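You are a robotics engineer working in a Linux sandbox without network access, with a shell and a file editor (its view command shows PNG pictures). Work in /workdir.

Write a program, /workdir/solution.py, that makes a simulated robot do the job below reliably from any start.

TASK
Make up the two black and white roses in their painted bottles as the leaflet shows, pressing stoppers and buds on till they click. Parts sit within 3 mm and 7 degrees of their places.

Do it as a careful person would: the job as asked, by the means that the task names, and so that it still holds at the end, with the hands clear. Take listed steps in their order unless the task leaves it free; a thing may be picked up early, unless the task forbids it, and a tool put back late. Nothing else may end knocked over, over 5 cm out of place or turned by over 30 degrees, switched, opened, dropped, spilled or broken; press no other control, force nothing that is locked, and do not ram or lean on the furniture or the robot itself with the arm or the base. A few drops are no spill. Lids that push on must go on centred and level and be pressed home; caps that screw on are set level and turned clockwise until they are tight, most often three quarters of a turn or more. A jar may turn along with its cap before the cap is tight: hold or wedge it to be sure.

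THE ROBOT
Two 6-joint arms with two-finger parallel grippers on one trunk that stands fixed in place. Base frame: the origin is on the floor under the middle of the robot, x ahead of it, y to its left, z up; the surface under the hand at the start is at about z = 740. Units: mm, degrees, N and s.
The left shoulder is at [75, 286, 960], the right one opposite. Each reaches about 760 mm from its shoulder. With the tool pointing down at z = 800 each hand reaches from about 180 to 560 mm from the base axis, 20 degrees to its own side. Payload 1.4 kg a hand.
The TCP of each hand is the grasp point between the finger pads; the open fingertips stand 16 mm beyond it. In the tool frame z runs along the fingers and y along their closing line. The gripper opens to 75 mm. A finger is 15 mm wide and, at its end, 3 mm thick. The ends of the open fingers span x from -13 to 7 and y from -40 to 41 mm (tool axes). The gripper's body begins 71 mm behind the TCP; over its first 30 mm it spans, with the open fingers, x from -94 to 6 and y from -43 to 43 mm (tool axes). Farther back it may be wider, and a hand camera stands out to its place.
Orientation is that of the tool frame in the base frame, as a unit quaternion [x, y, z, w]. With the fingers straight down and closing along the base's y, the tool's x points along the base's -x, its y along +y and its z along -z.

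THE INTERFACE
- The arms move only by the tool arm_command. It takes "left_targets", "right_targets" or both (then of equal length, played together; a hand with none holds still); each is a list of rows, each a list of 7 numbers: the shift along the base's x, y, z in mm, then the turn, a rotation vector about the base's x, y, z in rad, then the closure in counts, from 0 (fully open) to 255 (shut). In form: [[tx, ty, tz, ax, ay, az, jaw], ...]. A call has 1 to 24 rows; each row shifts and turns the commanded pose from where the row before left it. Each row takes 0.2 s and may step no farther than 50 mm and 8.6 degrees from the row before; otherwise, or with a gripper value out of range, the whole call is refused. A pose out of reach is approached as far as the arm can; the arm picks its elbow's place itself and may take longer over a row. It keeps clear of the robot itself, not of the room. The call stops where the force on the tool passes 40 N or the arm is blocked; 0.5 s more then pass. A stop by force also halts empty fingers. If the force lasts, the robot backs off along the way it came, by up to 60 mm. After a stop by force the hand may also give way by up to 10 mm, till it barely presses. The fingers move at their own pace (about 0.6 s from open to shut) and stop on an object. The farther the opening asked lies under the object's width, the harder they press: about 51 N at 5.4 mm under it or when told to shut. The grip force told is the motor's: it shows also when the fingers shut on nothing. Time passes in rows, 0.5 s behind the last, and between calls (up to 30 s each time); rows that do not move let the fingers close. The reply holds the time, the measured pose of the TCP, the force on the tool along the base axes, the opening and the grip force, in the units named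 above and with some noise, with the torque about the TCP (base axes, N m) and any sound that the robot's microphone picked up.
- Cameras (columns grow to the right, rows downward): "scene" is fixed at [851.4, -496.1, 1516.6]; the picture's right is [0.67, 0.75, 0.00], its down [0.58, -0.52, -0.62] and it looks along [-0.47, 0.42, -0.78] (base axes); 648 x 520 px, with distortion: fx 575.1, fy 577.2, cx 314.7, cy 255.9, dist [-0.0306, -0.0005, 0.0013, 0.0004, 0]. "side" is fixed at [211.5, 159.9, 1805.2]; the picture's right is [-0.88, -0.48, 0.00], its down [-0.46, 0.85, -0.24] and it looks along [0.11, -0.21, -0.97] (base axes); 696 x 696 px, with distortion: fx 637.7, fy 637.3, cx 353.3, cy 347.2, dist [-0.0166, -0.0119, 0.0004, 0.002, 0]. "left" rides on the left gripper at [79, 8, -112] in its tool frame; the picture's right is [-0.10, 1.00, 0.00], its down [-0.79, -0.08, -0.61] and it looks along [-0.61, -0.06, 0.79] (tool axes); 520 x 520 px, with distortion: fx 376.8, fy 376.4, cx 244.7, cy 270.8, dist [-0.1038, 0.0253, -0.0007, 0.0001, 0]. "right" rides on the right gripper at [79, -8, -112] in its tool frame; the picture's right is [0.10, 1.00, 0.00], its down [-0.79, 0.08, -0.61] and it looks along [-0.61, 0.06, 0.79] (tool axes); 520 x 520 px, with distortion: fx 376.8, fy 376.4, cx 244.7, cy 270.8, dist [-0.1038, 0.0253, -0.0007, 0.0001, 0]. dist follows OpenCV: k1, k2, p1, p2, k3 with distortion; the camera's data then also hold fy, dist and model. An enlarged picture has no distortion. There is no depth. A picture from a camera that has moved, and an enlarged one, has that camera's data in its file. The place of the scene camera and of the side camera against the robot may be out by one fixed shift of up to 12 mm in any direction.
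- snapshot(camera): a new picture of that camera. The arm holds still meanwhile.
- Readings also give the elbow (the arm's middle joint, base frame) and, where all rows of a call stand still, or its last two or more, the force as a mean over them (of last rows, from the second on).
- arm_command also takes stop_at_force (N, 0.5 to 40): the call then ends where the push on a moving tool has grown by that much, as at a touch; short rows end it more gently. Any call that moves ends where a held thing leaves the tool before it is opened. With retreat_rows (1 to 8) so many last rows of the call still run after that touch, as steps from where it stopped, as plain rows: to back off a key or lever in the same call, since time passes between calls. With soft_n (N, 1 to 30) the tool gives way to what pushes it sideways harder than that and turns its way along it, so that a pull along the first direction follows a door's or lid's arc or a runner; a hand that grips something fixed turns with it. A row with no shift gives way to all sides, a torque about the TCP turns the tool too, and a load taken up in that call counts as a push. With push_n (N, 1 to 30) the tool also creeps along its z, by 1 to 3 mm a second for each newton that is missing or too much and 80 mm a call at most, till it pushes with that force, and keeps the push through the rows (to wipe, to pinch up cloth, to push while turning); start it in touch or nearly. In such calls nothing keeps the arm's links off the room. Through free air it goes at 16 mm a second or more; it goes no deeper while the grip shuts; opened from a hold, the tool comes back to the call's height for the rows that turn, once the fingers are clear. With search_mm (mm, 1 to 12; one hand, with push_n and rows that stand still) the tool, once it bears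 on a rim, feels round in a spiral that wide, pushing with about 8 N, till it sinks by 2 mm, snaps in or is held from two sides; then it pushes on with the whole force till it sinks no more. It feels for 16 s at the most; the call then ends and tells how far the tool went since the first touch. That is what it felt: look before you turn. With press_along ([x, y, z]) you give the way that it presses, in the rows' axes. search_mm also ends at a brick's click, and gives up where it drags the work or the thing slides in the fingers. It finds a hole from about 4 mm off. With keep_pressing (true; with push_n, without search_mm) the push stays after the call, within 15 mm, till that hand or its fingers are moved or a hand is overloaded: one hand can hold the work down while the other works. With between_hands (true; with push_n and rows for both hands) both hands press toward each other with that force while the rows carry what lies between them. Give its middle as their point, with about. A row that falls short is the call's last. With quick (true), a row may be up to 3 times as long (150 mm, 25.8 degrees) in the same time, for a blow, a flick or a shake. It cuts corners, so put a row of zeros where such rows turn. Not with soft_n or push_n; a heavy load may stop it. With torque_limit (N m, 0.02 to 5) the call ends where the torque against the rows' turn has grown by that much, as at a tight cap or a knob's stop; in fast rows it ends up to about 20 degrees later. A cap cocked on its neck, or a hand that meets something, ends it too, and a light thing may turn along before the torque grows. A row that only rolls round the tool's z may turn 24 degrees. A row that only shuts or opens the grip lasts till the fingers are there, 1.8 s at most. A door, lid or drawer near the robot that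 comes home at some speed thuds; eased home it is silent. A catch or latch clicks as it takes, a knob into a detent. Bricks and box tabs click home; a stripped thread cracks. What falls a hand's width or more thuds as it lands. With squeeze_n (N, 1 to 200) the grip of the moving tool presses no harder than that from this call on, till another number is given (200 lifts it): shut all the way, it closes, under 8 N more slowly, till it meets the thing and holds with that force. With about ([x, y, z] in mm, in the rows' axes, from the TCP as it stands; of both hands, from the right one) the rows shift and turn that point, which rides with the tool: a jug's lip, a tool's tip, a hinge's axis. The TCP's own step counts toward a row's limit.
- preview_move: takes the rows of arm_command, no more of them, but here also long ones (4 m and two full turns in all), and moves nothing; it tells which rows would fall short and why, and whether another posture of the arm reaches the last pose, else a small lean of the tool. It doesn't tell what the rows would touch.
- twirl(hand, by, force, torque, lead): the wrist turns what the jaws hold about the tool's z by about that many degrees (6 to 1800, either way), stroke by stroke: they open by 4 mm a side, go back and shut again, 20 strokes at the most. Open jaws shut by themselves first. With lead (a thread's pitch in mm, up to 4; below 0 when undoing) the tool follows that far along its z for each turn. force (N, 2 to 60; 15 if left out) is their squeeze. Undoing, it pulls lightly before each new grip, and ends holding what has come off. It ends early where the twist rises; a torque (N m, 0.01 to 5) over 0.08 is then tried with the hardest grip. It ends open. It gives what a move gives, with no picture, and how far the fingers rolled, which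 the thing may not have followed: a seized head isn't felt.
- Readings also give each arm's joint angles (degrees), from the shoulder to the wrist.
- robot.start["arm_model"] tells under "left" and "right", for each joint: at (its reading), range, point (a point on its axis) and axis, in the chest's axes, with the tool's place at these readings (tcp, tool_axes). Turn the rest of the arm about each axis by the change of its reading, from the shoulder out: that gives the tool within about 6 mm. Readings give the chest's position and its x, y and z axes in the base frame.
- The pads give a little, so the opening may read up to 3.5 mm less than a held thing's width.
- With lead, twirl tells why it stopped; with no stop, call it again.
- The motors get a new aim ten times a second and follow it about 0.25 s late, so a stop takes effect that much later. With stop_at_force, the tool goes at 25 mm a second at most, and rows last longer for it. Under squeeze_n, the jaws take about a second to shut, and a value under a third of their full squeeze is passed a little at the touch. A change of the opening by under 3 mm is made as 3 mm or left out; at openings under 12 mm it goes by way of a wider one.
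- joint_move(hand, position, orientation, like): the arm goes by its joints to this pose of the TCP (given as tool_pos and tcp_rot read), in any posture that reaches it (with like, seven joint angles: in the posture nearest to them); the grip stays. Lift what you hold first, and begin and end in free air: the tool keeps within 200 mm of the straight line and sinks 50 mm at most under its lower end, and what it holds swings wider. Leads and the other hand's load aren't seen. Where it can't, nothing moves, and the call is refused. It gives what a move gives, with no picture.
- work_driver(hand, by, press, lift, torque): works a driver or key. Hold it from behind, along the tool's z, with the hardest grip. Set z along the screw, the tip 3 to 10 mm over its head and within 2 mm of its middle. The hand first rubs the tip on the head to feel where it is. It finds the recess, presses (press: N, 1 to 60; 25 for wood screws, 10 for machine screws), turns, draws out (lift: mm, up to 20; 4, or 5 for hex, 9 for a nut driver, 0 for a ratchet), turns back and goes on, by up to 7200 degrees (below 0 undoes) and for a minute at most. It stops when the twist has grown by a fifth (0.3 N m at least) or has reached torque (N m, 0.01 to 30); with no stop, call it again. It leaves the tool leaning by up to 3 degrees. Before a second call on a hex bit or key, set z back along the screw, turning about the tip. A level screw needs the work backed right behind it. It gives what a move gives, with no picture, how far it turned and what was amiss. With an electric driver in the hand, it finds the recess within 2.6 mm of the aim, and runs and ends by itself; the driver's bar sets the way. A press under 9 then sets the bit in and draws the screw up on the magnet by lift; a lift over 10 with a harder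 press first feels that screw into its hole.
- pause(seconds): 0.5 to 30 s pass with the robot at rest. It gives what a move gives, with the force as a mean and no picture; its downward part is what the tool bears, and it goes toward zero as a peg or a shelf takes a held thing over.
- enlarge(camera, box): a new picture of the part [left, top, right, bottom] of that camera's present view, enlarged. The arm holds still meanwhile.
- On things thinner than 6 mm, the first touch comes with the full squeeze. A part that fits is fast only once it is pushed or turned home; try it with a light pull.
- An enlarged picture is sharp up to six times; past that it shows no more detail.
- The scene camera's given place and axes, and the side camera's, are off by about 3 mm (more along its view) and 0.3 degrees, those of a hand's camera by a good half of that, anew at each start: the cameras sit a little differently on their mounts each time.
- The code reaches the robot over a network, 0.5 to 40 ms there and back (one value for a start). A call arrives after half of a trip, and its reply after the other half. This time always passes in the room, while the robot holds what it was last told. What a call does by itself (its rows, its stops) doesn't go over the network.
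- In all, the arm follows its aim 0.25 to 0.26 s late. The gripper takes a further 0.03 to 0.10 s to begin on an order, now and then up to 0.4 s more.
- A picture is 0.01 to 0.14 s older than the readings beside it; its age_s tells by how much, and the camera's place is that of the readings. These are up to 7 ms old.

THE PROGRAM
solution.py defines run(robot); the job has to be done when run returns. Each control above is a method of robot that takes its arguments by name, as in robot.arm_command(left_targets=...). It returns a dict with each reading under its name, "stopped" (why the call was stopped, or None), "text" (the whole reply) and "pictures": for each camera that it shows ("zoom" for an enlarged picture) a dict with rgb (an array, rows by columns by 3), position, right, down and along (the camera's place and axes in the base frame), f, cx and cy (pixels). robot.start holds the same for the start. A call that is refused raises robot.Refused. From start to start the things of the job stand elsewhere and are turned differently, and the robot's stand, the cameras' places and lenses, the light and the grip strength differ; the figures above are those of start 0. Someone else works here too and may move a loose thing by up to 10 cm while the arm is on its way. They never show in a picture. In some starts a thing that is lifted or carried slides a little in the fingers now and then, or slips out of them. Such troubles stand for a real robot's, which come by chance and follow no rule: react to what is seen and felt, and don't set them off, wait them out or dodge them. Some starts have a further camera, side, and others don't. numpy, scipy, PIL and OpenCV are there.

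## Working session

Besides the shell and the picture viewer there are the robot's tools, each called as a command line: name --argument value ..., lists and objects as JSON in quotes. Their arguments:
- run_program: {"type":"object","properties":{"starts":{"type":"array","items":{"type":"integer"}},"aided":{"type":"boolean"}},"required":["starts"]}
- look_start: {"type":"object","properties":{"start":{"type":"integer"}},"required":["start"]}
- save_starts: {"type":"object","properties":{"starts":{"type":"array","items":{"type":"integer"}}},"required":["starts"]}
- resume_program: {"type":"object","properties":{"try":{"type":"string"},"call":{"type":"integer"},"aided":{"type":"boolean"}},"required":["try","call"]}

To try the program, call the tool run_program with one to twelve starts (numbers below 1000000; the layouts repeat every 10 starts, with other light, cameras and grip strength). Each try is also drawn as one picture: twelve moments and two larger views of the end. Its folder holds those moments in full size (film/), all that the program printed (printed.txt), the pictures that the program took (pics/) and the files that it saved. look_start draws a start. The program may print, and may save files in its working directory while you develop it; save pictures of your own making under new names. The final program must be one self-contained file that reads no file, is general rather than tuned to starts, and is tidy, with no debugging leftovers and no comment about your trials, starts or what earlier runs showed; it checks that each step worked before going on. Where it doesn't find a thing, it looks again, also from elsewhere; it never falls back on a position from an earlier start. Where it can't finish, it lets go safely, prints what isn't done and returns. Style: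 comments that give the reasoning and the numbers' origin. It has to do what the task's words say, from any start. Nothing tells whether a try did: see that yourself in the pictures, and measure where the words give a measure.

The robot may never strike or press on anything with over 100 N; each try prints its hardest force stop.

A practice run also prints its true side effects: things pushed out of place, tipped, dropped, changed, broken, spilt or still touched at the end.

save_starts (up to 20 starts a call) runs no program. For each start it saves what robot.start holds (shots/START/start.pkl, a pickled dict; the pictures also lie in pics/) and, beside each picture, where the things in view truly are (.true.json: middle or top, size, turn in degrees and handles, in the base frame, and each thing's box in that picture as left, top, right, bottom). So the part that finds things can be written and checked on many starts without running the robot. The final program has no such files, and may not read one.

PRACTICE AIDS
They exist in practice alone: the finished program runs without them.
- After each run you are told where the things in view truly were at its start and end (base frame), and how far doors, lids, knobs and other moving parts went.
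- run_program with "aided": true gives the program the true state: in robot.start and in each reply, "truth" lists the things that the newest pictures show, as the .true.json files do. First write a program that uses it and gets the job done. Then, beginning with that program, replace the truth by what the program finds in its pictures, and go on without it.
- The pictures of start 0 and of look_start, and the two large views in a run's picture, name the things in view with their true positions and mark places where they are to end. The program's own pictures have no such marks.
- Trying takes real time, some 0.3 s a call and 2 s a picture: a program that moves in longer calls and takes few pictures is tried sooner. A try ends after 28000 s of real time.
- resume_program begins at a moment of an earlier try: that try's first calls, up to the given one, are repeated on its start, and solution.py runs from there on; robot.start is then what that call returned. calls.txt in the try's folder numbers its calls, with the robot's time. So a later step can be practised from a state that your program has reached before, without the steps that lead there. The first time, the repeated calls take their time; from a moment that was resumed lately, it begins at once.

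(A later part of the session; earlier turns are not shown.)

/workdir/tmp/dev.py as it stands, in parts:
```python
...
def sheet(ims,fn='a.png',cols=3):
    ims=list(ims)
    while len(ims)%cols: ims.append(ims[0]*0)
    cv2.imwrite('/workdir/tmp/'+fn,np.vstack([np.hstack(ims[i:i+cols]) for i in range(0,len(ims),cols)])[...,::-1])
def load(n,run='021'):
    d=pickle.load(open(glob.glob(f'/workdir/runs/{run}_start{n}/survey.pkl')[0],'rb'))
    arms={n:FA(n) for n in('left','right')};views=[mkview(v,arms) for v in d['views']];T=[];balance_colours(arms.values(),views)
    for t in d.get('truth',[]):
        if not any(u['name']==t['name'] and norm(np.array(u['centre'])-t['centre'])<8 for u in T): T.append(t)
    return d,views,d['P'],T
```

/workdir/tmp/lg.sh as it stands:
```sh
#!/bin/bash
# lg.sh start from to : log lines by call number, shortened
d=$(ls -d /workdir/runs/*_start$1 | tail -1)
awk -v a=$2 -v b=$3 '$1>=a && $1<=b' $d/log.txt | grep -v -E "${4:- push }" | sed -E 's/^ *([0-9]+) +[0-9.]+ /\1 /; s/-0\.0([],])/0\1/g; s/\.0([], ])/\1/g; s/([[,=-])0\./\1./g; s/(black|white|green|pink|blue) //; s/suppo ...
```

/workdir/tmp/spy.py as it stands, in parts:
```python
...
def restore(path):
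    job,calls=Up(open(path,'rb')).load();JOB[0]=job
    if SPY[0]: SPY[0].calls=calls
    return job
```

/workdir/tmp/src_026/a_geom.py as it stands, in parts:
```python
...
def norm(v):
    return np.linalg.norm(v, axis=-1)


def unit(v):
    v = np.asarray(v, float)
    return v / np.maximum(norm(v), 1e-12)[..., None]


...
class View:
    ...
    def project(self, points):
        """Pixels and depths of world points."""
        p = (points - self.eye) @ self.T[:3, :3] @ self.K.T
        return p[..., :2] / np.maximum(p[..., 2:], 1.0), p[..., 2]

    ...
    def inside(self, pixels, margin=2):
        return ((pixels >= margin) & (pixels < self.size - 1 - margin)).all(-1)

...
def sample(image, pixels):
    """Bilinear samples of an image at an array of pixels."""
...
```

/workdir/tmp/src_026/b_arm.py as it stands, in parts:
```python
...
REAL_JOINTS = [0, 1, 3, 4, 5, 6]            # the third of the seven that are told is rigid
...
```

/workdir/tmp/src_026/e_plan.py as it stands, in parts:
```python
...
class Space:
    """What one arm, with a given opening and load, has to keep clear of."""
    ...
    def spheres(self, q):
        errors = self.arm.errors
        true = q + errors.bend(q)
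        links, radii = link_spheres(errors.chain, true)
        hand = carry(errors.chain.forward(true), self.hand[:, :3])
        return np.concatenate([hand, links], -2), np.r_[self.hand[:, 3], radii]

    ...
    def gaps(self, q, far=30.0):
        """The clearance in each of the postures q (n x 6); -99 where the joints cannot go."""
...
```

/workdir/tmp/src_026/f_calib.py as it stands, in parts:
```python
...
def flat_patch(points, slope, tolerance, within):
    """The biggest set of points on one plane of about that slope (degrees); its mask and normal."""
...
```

View /workdir/tmp/a.png

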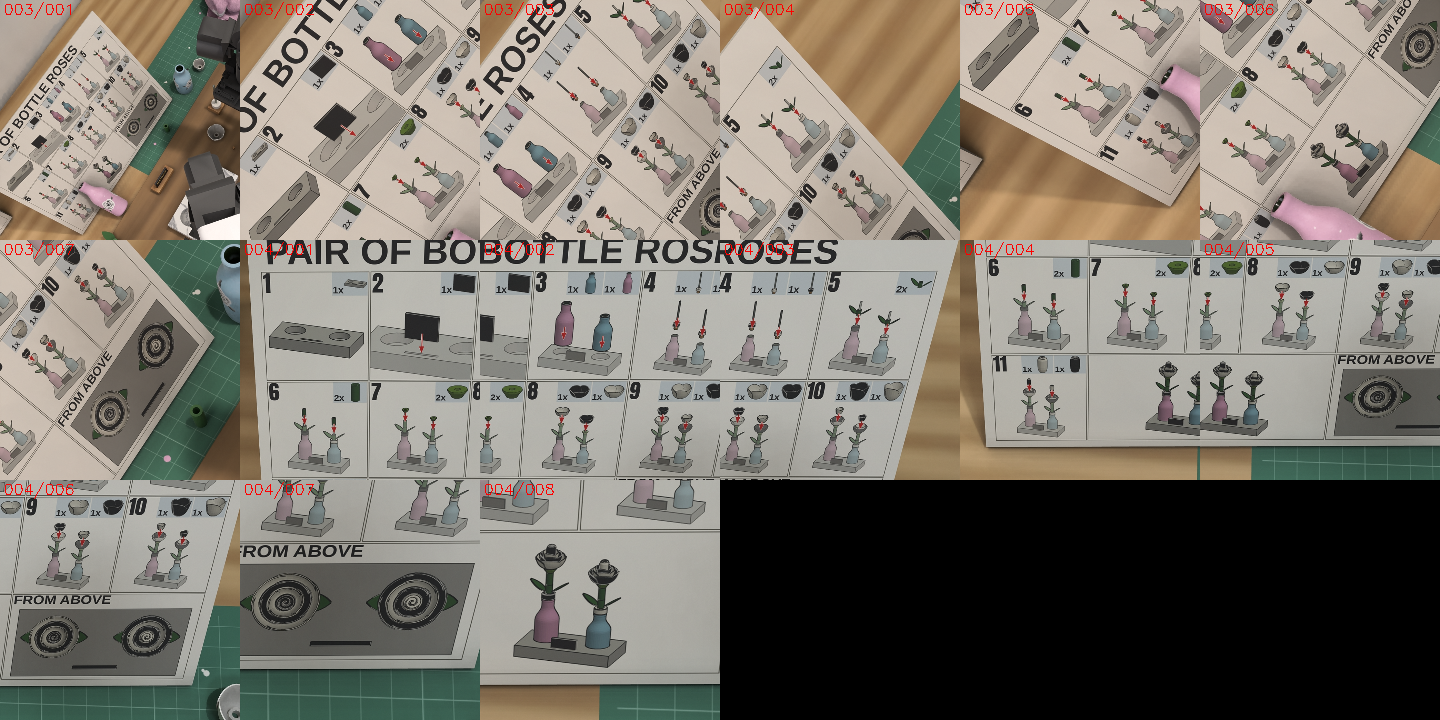

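```bash
cd /workdir/tmp; cat > t1.py <<'EOF'
from dev import *
import dev; dev.note=lambda *a,**k:None
out=[]
for n in range(60,70):
    d,V,P,T=load(n,'026')
    pts=P[(P[:,0]>560)&(np.abs(P[:,1])<450)&(P[:,2]>743)]
    on,nr=flat_patch(pts,60,1.5,8);mid=pts[on].mean(0);al=unit(np.cross(Z,nr));up=np.cross(nr,al)
    foot=mid+(740-mid[2])/up[2]*up
    u,v=np.meshgrid(np.arange(-260,260,.82),np.arange(235,0,-.82))
    G=foot+u[...,None]*al+v[...,None]*up
    im=np.zeros(G.shape);best=np.zeros(u.shape)
    for w in V:
        px,dp=w.project(G);q=w.inside(px)*(dp>50)*(sample(w.clear,px)>0)*np.maximum(unit(w.eye-G)@nr,0)/np.maximum(dp,50)**2
        m=q>best;im[m]=(sample(w.rgb,px)*w.arm.balance)[m];best[m]=q[m]
    im=np.clip(im*230/np.percentile(im,85),0,255).astype(np.uint8)
    out.append(cv2.putText(im,str(n),(3,20),0,.7,(255,0,0),2))
sheet(out,cols=2)
EOF
python3 t1.py
```

```text
(no output)
```

View /workdir/tmp/a.png

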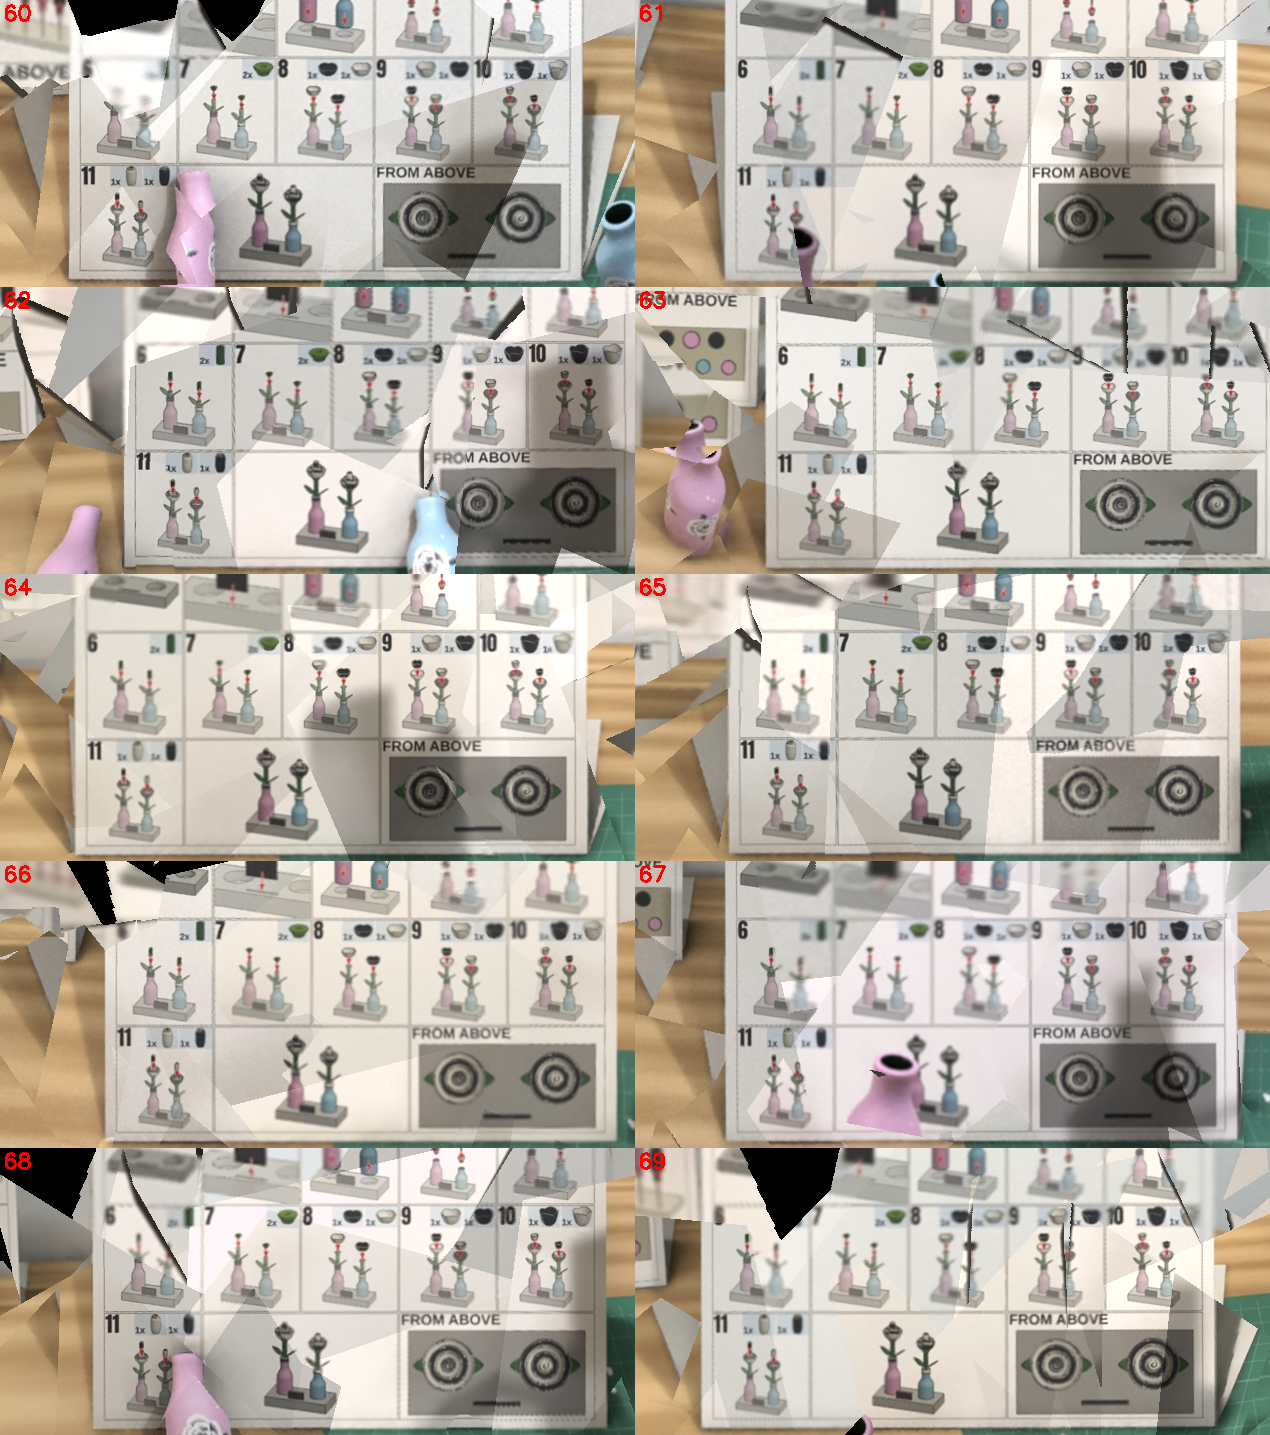

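```bash
cd /workdir/tmp; cat > t1.py <<'EOF'
import cv2,numpy as np,glob
f=lambda n:cv2.imread('../runs/004_start6/pics/%03d_zoom.png'%n)
a,b=f(7),f(8);print(a.shape)
a=cv2.resize(a[140:400],None,fx=2.4,fy=2.4,interpolation=cv2.INTER_CUBIC)
b=cv2.resize(b[120:420,40:340],None,fx=2.08,fy=2.08,interpolation=cv2.INTER_CUBIC)
c=cv2.imread(sorted(glob.glob('../runs/026_start66/ov/*.jpg'))[-1]);print(c.shape)
c=cv2.resize(c[:,:520],(624,624))
im=np.vstack([a[:,:1248],np.hstack([b[:624,:624],c])])
cv2.imwrite('a.png',np.clip(im*1.25,0,255).astype(np.uint8))
EOF
python3 t1.py
```

```text
(696, 696, 3)
(520, 1560, 3)
```

View /workdir/tmp/a.png

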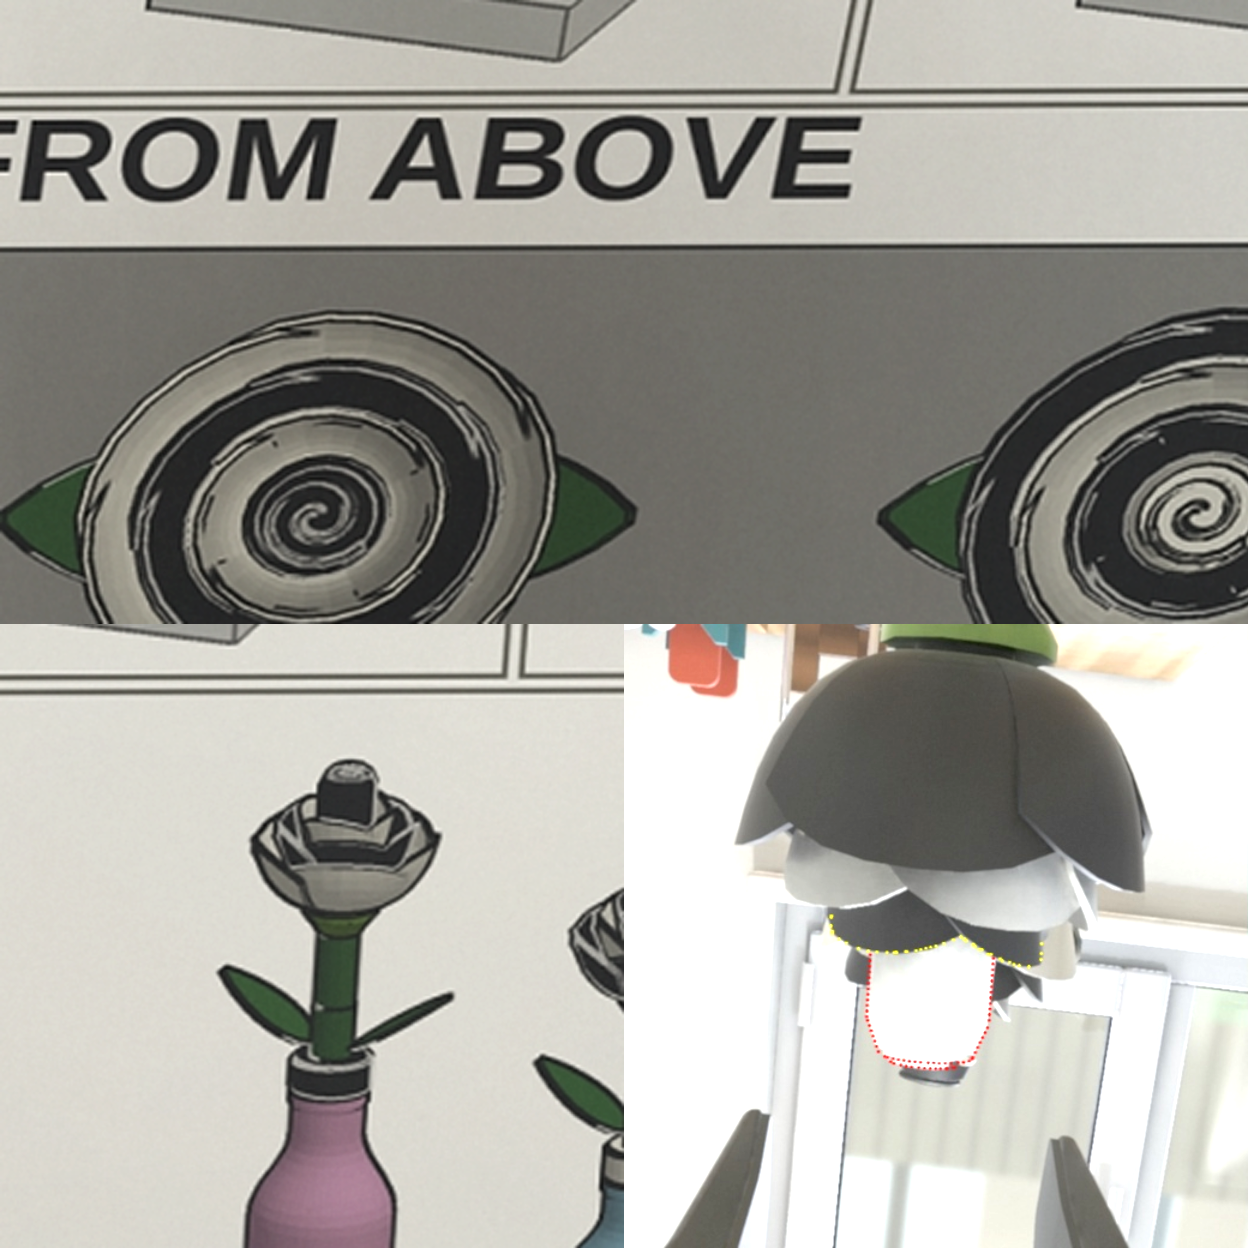

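```bash
cd /workdir; tmp/lg.sh 53 150 250 | cut -c1-200; cat tmp/cl.py; python3 - <<'EOF'
import pickle,numpy as np
L=pickle.load(open('/workdir/runs/026_start53/calls.pkl','rb'))
for i in range(226,240):
    n,k,r=L[i];print(i+1,n,[ (a,len(v)) for a,v in k.items() if 'targets' in a],r.get('left_tool_pos'),r.get('right_tool_pos'),r.get('left_joint angles'),r.get('right_joint angles'),r.get('stopped'))
EOF
```

```text
156 at grasp miss=[-.2,0,-2.5,.4,1,-.1] 
157 shut gap=44.4 grip=37.4 
159 grip bottle S[.73,.73] V[.48] moved=[-.7,.1,-.2,.1,.7,.1] gap=44.4 #10
170 attempt bottle 
176 inspect bottle S[.64] moved=[-2.4,-.8,-.2] tilt=.2 #11
176 plan bottle arm=left pitch=-24.9 width=45.4 opening=61.4 drop=.5 cost=7.4 goal=[482.3,89.3,760.9] tilt=.2 
179 approach bottle S.61 V[.6] moved=[1.1,1.1,-.1,.4,-.5,.3] #12
185 at grasp miss=[-.3,.6,-.4,.2,-.6,.8] 
186 shut gap=43.8 grip=36.2 
188 grip bottle S[.75,.75] V[.35] moved=[-.5,-.1,.9,.4,-.5,.4] gap=43.8 #13
193 compare bottle S[[.78,.68],[.7,.78]] V[[.41,.4],[.27,.21]] fits=1 moved=[-.7,1.4,.2,.6,.8,-.2] host=[1.1,1,-.6,0,.1,.2] slip=[-1.7,1,-1.5] #14
199 settled ok=True miss=[-.1,0,.8,-.4,0,.8] 
201 compare bottle S[[.72,.63],[.71,.72]] V[[.41,.37],[.33,.15]] fits=1 moved=[0,.1,.1,.1,.1,0] host=[-.3,-.4,.1,0,0,0] slip=[0,0,.3] #15
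201 lined miss=[1,0,3.4,-.3,.1,0] aim=[-.2,.6,0] 
202 dipped force=[-1.4,1,1] off=[1,0,3.4,-.3,.1,0] passed=True 
214 settled ok=True miss=[-.2,.3,-.6,0,.5,-.6] 
216 compare bottle S[[.69,.61],[.63,.65]] V[[.21,.25],[.31,.13]] fits=1 moved=[0,-.1,0,0,0,0] host=[.2,0,.2,0,0,0] slip=[-.1,0,.1] #16
216 lined miss=[.2,-.1,.8,0,.5,0] aim=[-.1,.1,0] 
220 dipped force=[-3.6,1.4,5.9] off=[.2,-.1,-4.2,0,.5,0] passed=False 
224 settled ok=True miss=[-.3,.3,-.6,-.2,.7,.9] 
226 compare bottle S[[.71,.65],[.63,.7]] V[[.21,.25],[.31,.13]] fits=1 moved=[.1,0,0,0,0,0] host=[-.1,0,0,0,0,0] slip=[.1,-.1,0] #17
226 lined miss=[.5,0,1.1,-.2,.7,0] aim=[.1,.2,0] 
227 dipped force=[-2.9,1.8,1] off=[.5,0,-3.9,-.2,.7,0] passed=True 
229 down force=[7.2,-1.9,-.1] off=[-.7,.1,.5,0,.2,-.1] 
236 compare bottle S[[.63,.53],[.79,.79]] V[[.47,.23],[.42,.28]] fits=2 moved=[-1.9,-2.1,3.8,-3.4,8.9,7.8] host=[-1,-1.9,-.5,-.2,0,-.4] slip=[1.3,-.5,-3.2] #18
236 check bottle off=[-1,-.2,4.3,-3.8,8.7,0] tilt=9.3 
236 TROUBLE what=Trouble('the bottle does not sit right') where=['<lambda>2353', 'advance2320', 'check2287'] 
236 attempt bottle 
238 cut short why=stopped in row 13 (right hand): the arm was blocked (hand on the other arm); the commanded pose is now the measured one force=[-1,-1.6,2.3] 
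246 inspect bottle S[.12] moved=[-2.6,.7,-.6] tilt=9.5 #19
246 TROUBLE what=Trouble('the bottle is not where it should be') where=['<lambda>2353', 'advance2304', 'inspect1989'] 
246 attempt bottle 
import pickle,sys,glob,numpy as np
# cl.py start from to [name] : calls with truth of a thing
d=sys.argv[1] if '/' in sys.argv[1] else sorted(glob.glob(f'/workdir/runs/*_start{sys.argv[1]}'))[-1]
L=pickle.load(open(d+'/calls.pkl','rb'));a,b=int(sys.argv[2]),int(sys.argv[3]);name=sys.argv[4] if len(sys.argv)>4 else None
first=int(open(d+'/first.txt').read()) if glob.glob(d+'/first.txt') else 0
for i in range(a-1-first,min(b-first,len(L))):
    n,k,r=L[i];h='left' if 'left_targets' in k or k.get('camera')=='left' or k.get('hand')=='left' else 'right'
    rows=k.get(h+'_targets');s='%d %s %s '%(i+1+first,n[:3],h[0])
    if rows: s+='n=%d d=%s pos=%s F=%s gap=%.1f '%(len(rows),np.round(np.sum(rows,0)[:3],1).tolist(),r[h+'_tool_pos'],r[h+'_contact_force'],r[h+'_finger_gap'])
    if 'heard' in r['text']: s+=[l for l in r['text'].split('\n') if 'heard' in l][0]
    if r.get('stopped'): s+=str(r['stopped'])
    if name: s+=str([(t.get('centre'),t.get('size')) for t in r.get('truth') or [] if name in t['name']])
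    print(s.replace(', ',','))
227 arm_command [('left_targets', 5)] [483.9, 99.4, 822.8] [416.1, -11.9, 886.7] [25.0, 39.3, 0.0, 88.6, 29.6, 90.0, 2.9] [24.8, 22.6, 0.0, 121.0, -15.9, 46.1, -6.3] None
228 arm_command [('left_targets', 3)] [484.0, 99.3, 823.3] [416.0, -11.9, 886.7] [25.1, 39.2, 0.0, 88.6, 29.6, 90.0, 2.9] [24.8, 22.6, 0.0, 121.1, -15.9, 46.1, -6.3] None
229 arm_command [('left_targets', 5)] [482.6, 97.7, 817.9] [416.0, -11.9, 886.6] [25.5, 38.9, 0.0, 90.5, 27.0, 90.5, 2.9] [24.8, 22.6, 0.0, 121.1, -15.9, 46.1, -6.3] None
230 arm_command [('left_targets', 3)] [483.1, 99.0, 817.7] [415.9, -11.9, 886.5] [25.2, 39.0, 0.0, 90.5, 27.1, 90.3, 2.9] [24.8, 22.6, 0.0, 121.1, -15.9, 46.1, -6.3] None
231 arm_command [('left_targets', 4)] [482.9, 98.4, 817.6] [415.7, -11.9, 886.3] [25.4, 39.0, 0.0, 90.5, 27.1, 90.4, 2.9] [24.8, 22.6, 0.0, 121.1, -15.9, 46.0, -6.3] None
232 arm_command [('left_targets', 4)] [483.1, 98.9, 817.5] [415.6, -11.9, 886.2] [25.3, 39.0, 0.0, 90.5, 27.1, 90.3, 2.9] [24.8, 22.7, 0.0, 121.1, -15.9, 46.0, -6.3] None
233 arm_command [('left_targets', 10)] [469.0, 104.4, 855.5] [415.5, -11.9, 886.0] [25.4, 32.2, 0.0, 92.7, 31.2, 90.3, 2.9] [24.8, 22.7, 0.0, 121.1, -15.9, 46.0, -6.3] None
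234 arm_command [('right_targets', 20)] [491.6, 111.2, 860.6] [405.0, 72.1, 894.7] [24.4, 32.1, 0.0, 92.8, 26.8, 93.1, 2.9] [46.7, 23.6, 0.0, 129.1, -37.6, 74.5, -71.3] None
235 enlarge [] None None None None None
236 enlarge [] None None None None None
237 arm_command [('left_targets', 8)] [502.9, 117.1, 880.3] [414.3, 76.0, 908.0] [24.1, 29.6, 0.0, 93.4, 24.8, 95.6, 3.2] [46.6, 23.9, 0.0, 128.4, -40.6, 75.5, -72.1] None
238 arm_command [('right_targets', 20)] [544.9, 16.7, 950.4] [430.1, -31.6, 994.8] [29.8, 28.6, 0.0, 90.8, 5.7, 91.6, 12.4] [26.0, 6.8, 0.0, 111.4, 11.5, 50.6, -51.5] stopped in row 13 (right hand): the arm was blocked (hand on the other arm); the commanded pose is now the measured one
239 joint_move [] [543.3, 24.7, 945.7] [431.9, -25.1, 987.6] [29.2, 28.6, 0.0, 90.8, 7.4, 91.7, 11.7] [26.6, 8.3, 0.0, 111.3, 10.4, 50.4, -52.6] None
240 joint_move [] [542.3, 22.0, 945.9] [430.9, -26.4, 989.0] [29.5, 28.6, 0.0, 90.8, 7.3, 91.5, 11.9] [26.5, 8.0, 0.0, 111.3, 10.8, 50.3, -52.3] None
```

```bash
cd /workdir/tmp; cat > t1.py <<'EOF'
from dev import *
job=restore('../runs/026_start53/ck/236.pkl');l,r=job.arms
L=pickle.load(open('../runs/026_start53/calls.pkl','rb'))
Q=lambda i,h:np.array(L[i-1][2][h+'_joint angles'])[REAL_JOINTS]
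l.q=Q(233,'left');print(l.gap,r.gap)
line=np.linspace(Q(233,'right'),Q(234,'right'),8)
S=Space(r,[],l);p,rad=S.spheres(line);c,s=S.other
d=norm(p[:,:,None]-c)-rad[:,None]-s
print('planner',S.gaps(line));print('all spheres',d.min((1,2)))
i,j=np.unravel_index(d[-1].argmin(),d[-1].shape);print(i,j,len(rad),p[-1,i],rad[i],c[j],s[j])
# all runs: least true gap between the arms at call ends, and shoves of the idle arm
for dd in sorted(glob.glob('../runs/026_*')):
    job=restore(sorted(glob.glob(dd+'/ck/*.pkl'))[0]);l,r=job.arms;L=pickle.load(open(dd+'/calls.pkl','rb'));out=[];prev=None;m=[]
    for i,(n,k,rp) in enumerate(L):
        if 'left_joint angles' not in rp: continue
        for a in(l,r): a.q=np.array(rp[a.name+'_joint angles'])[REAL_JOINTS];a.gap=rp[a.name+'_finger_gap']
        if prev is not None and n=='arm_command':
            idle='left' if 'right_targets' in k else 'right';sh=norm(np.array(rp[idle+'_tool_pos'])-prev[idle+'_tool_pos'])
            if sh>3 and i>100: out.append((i+1,round(sh)))
            if len(k.get('left_targets') or k.get('right_targets'))>6:
                p,rad=Space(r,[],gap=r.gap).spheres(r.q);c,s=Space(l,[],gap=l.gap).spheres(l.q);m.append(((norm(p[:,None]-c)-rad[:,None]-s).min(),i+1))
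        prev=rp
    print(dd[-2:],'shoves',out,'closest',[(round(a),b) for a,b in sorted(m)[:4]])
EOF
python3 t1.py
```

```text
54.5 74.8
planner [21.86 19.06 17.82 18.89 18.95 14.88 11.25 10.39]
all spheres [ 56.86  54.06  41.05  27.37  14.14  -0.97 -12.26 -10.81]
37 97 127 [435.54  66.88 916.77] 3.0237499999999997 [431.    67.55 913.37] 13.5
53 shoves [(133, 10), (136, 16), (137, 5), (138, 8), (234, 24), (237, 17), (238, 129), (241, 3), (242, 6), (374, 11), (377, 11), (380, 6), (482, 7), (546, 7), (622, 3), (706, 9), (751, 6), (804, 5), (847, 4), (892, 4), (938, 5), (983, 4), (1163, 184), (1164, 99), (1209, 5), (1214, 8), (1253, 4), (1361, 5), (1385, 4), (1448, 5), (1469, 5)] closest [(-5, 234), (-4, 237), (-3, 374), (0, 1163)]
56 shoves [(319, 5), (356, 7), (486, 3), (593, 4), (679, 3), (723, 7), (769, 4), (775, 5), (822, 4), (911, 4), (956, 5), (960, 4), (965, 4), (1055, 5), (1068, 4), (1207, 5), (1226, 5)] closest [(6, 588), (11, 374), (13, 865), (16, 314)]
60 shoves [(510, 3), (669, 3), (948, 3), (991, 4), (1036, 6), (1225, 4), (1364, 5), (1389, 6), (1399, 3), (1425, 5)] closest [(3, 1128), (8, 1174), (10, 1127), (10, 1155)]
61 shoves [(347, 5), (368, 4), (611, 7), (691, 4), (749, 4), (798, 4), (838, 4), (890, 3), (966, 4), (1011, 3), (1058, 5), (1165, 4), (1223, 3), (1302, 5), (1353, 5), (1372, 5)] closest [(-1, 98), (8, 189), (11, 745), (12, 1048)]
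62 shoves [(149, 3), (567, 6), (621, 9), (741, 7), (776, 5), (915, 3), (1132, 7), (1219, 6), (1258, 9), (1301, 5), (1308, 7), (1434, 6), (1461, 7), (1515, 6)] closest [(2, 1258), (10, 796), (19, 1256), (20, 1045)]
63 shoves [(145, 19), (148, 15), (150, 6), (170, 8), (174, 5), (451, 7), (558, 5), (686, 7), (750, 7), (775, 3), (833, 8), (940, 4), (999, 4), (1044, 4), (1136, 7), (1237, 18), (1240, 12), (1296, 4), (1335, 6), (1342, 4), (1383, 3), (1423, 9), (1460, 4), (1530, 5), (1589, 10), (1653, 5), (1667, 5)] closest [(-3, 145), (-1, 170), (-1, 1237), (1, 1151)]
64 shoves [(130, 4), (243, 6), (250, 5), (292, 4), (391, 7), (476, 5), (517, 6), (564, 7), (649, 3), (689, 4), (734, 3), (770, 4), (776, 3), (809, 7), (859, 5), (937, 4), (1003, 3), (1021, 9), (1062, 4)] closest [(2, 243), (18, 353), (20, 759), (20, 242)]
65 shoves [(303, 5), (354, 8), (418, 8), (485, 4), (542, 4), (609, 9), (670, 4), (706, 3), (767, 7), (772, 5), (823, 4), (878, 4), (883, 5), (1017, 6), (1022, 7), (1073, 5), (1116, 3), (1150, 4), (1174, 6), (1242, 5)] closest [(3, 878), (4, 702), (6, 1111), (13, 1067)]
66 shoves [(127, 3), (207, 4), (266, 6), (298, 5), (359, 4), (440, 6), (473, 4), (597, 3), (726, 5), (771, 4), (904, 6), (948, 3), (954, 3), (1082, 3), (1114, 3), (1133, 3), (1216, 4)] closest [(0, 261), (2, 427), (7, 854), (15, 852)]
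67 shoves [(143, 3), (373, 3), (433, 6), (522, 4), (554, 4), (642, 4), (689, 3), (778, 6), (821, 7), (920, 7), (983, 7), (1014, 6), (1178, 3), (1267, 6), (1289, 6), (1353, 4)] closest [(14, 1147), (15, 1220), (17, 1123), (17, 136)]
68 shoves [(456, 9), (638, 6), (699, 4), (804, 3), (857, 4), (971, 4), (1080, 7), (1167, 4), (1241, 6), (1350, 7), (1488, 4), (1511, 6), (1543, 3)] closest [(-1, 1205), (8, 1162), (9, 1158), (12, 167)]
69 shoves [(146, 4), (245, 5), (278, 4), (381, 3), (411, 11), (468, 7), (490, 4), (560, 3), (712, 5), (755, 3), (797, 4), (936, 4), (976, 7), (1021, 3), (1070, 6), (1116, 4), (1165, 3), (1221, 5), (1239, 6)] closest [(10, 101), (13, 140), (16, 931), (18, 375)]
```

```bash
cd /workdir && ls src tmp | head -150 && wc -l src/*.py
```

```text
src:
a_geom.py
b_arm.py
c_move.py
d_solid.py
e_plan.py
f_calib.py
g_fit.py
h_kit.py
i_survey.py
j_bench.py
k_find.py
kin0.py
l_grip.py
m_work.py

tmp:
a.png
a1.png
a2.png
b.png
ba.py
c.png
cl.py
crop.py
d.png
dev.py
dips.py
e.png
e1.py
e10.py
e11.py
e12.py
e2.py
e3.py
e4.py
e4run.py
e5.py
e6.py
e7.py
e8.py
e9.py
ed.py
em.py
em2.py
env.py
fake.py
fit_old.py
found30.pkl
found31.pkl
found32.pkl
found33.pkl
found34.pkl
found35.pkl
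found36.pkl
found37.pkl
found38.pkl
found39.pkl
job6.pkl
jq.py
lag.npy
lag.py
ld.py
ld2.py
lg.sh
lib.py
lint.py
mont.py
o1.txt
ortho.py
ov.py
p1.py
p2.py
p3.py
p4.py
p5.py
p6.py
p7.py
p8.py
p9.py
pl.py
ramp.py
rf.py
rf2.py
rs.py
s.py
shapes_dev.py
solution_026.py
spy.py
src_023
src_025
src_026
src_old
st.py
t.py
t1.py
t2.py
tf.py
tfa.txt
tfb.txt
tm.py
tp.py
tx.py
   204 src/a_geom.py
   109 src/b_arm.py
   258 src/c_move.py
   113 src/d_solid.py
   109 src/e_plan.py
   143 src/f_calib.py
   211 src/g_fit.py
   168 src/h_kit.py
    50 src/i_survey.py
    76 src/j_bench.py
   211 src/k_find.py
    37 src/kin0.py
   185 src/l_grip.py
   539 src/m_work.py
  2413 total
```

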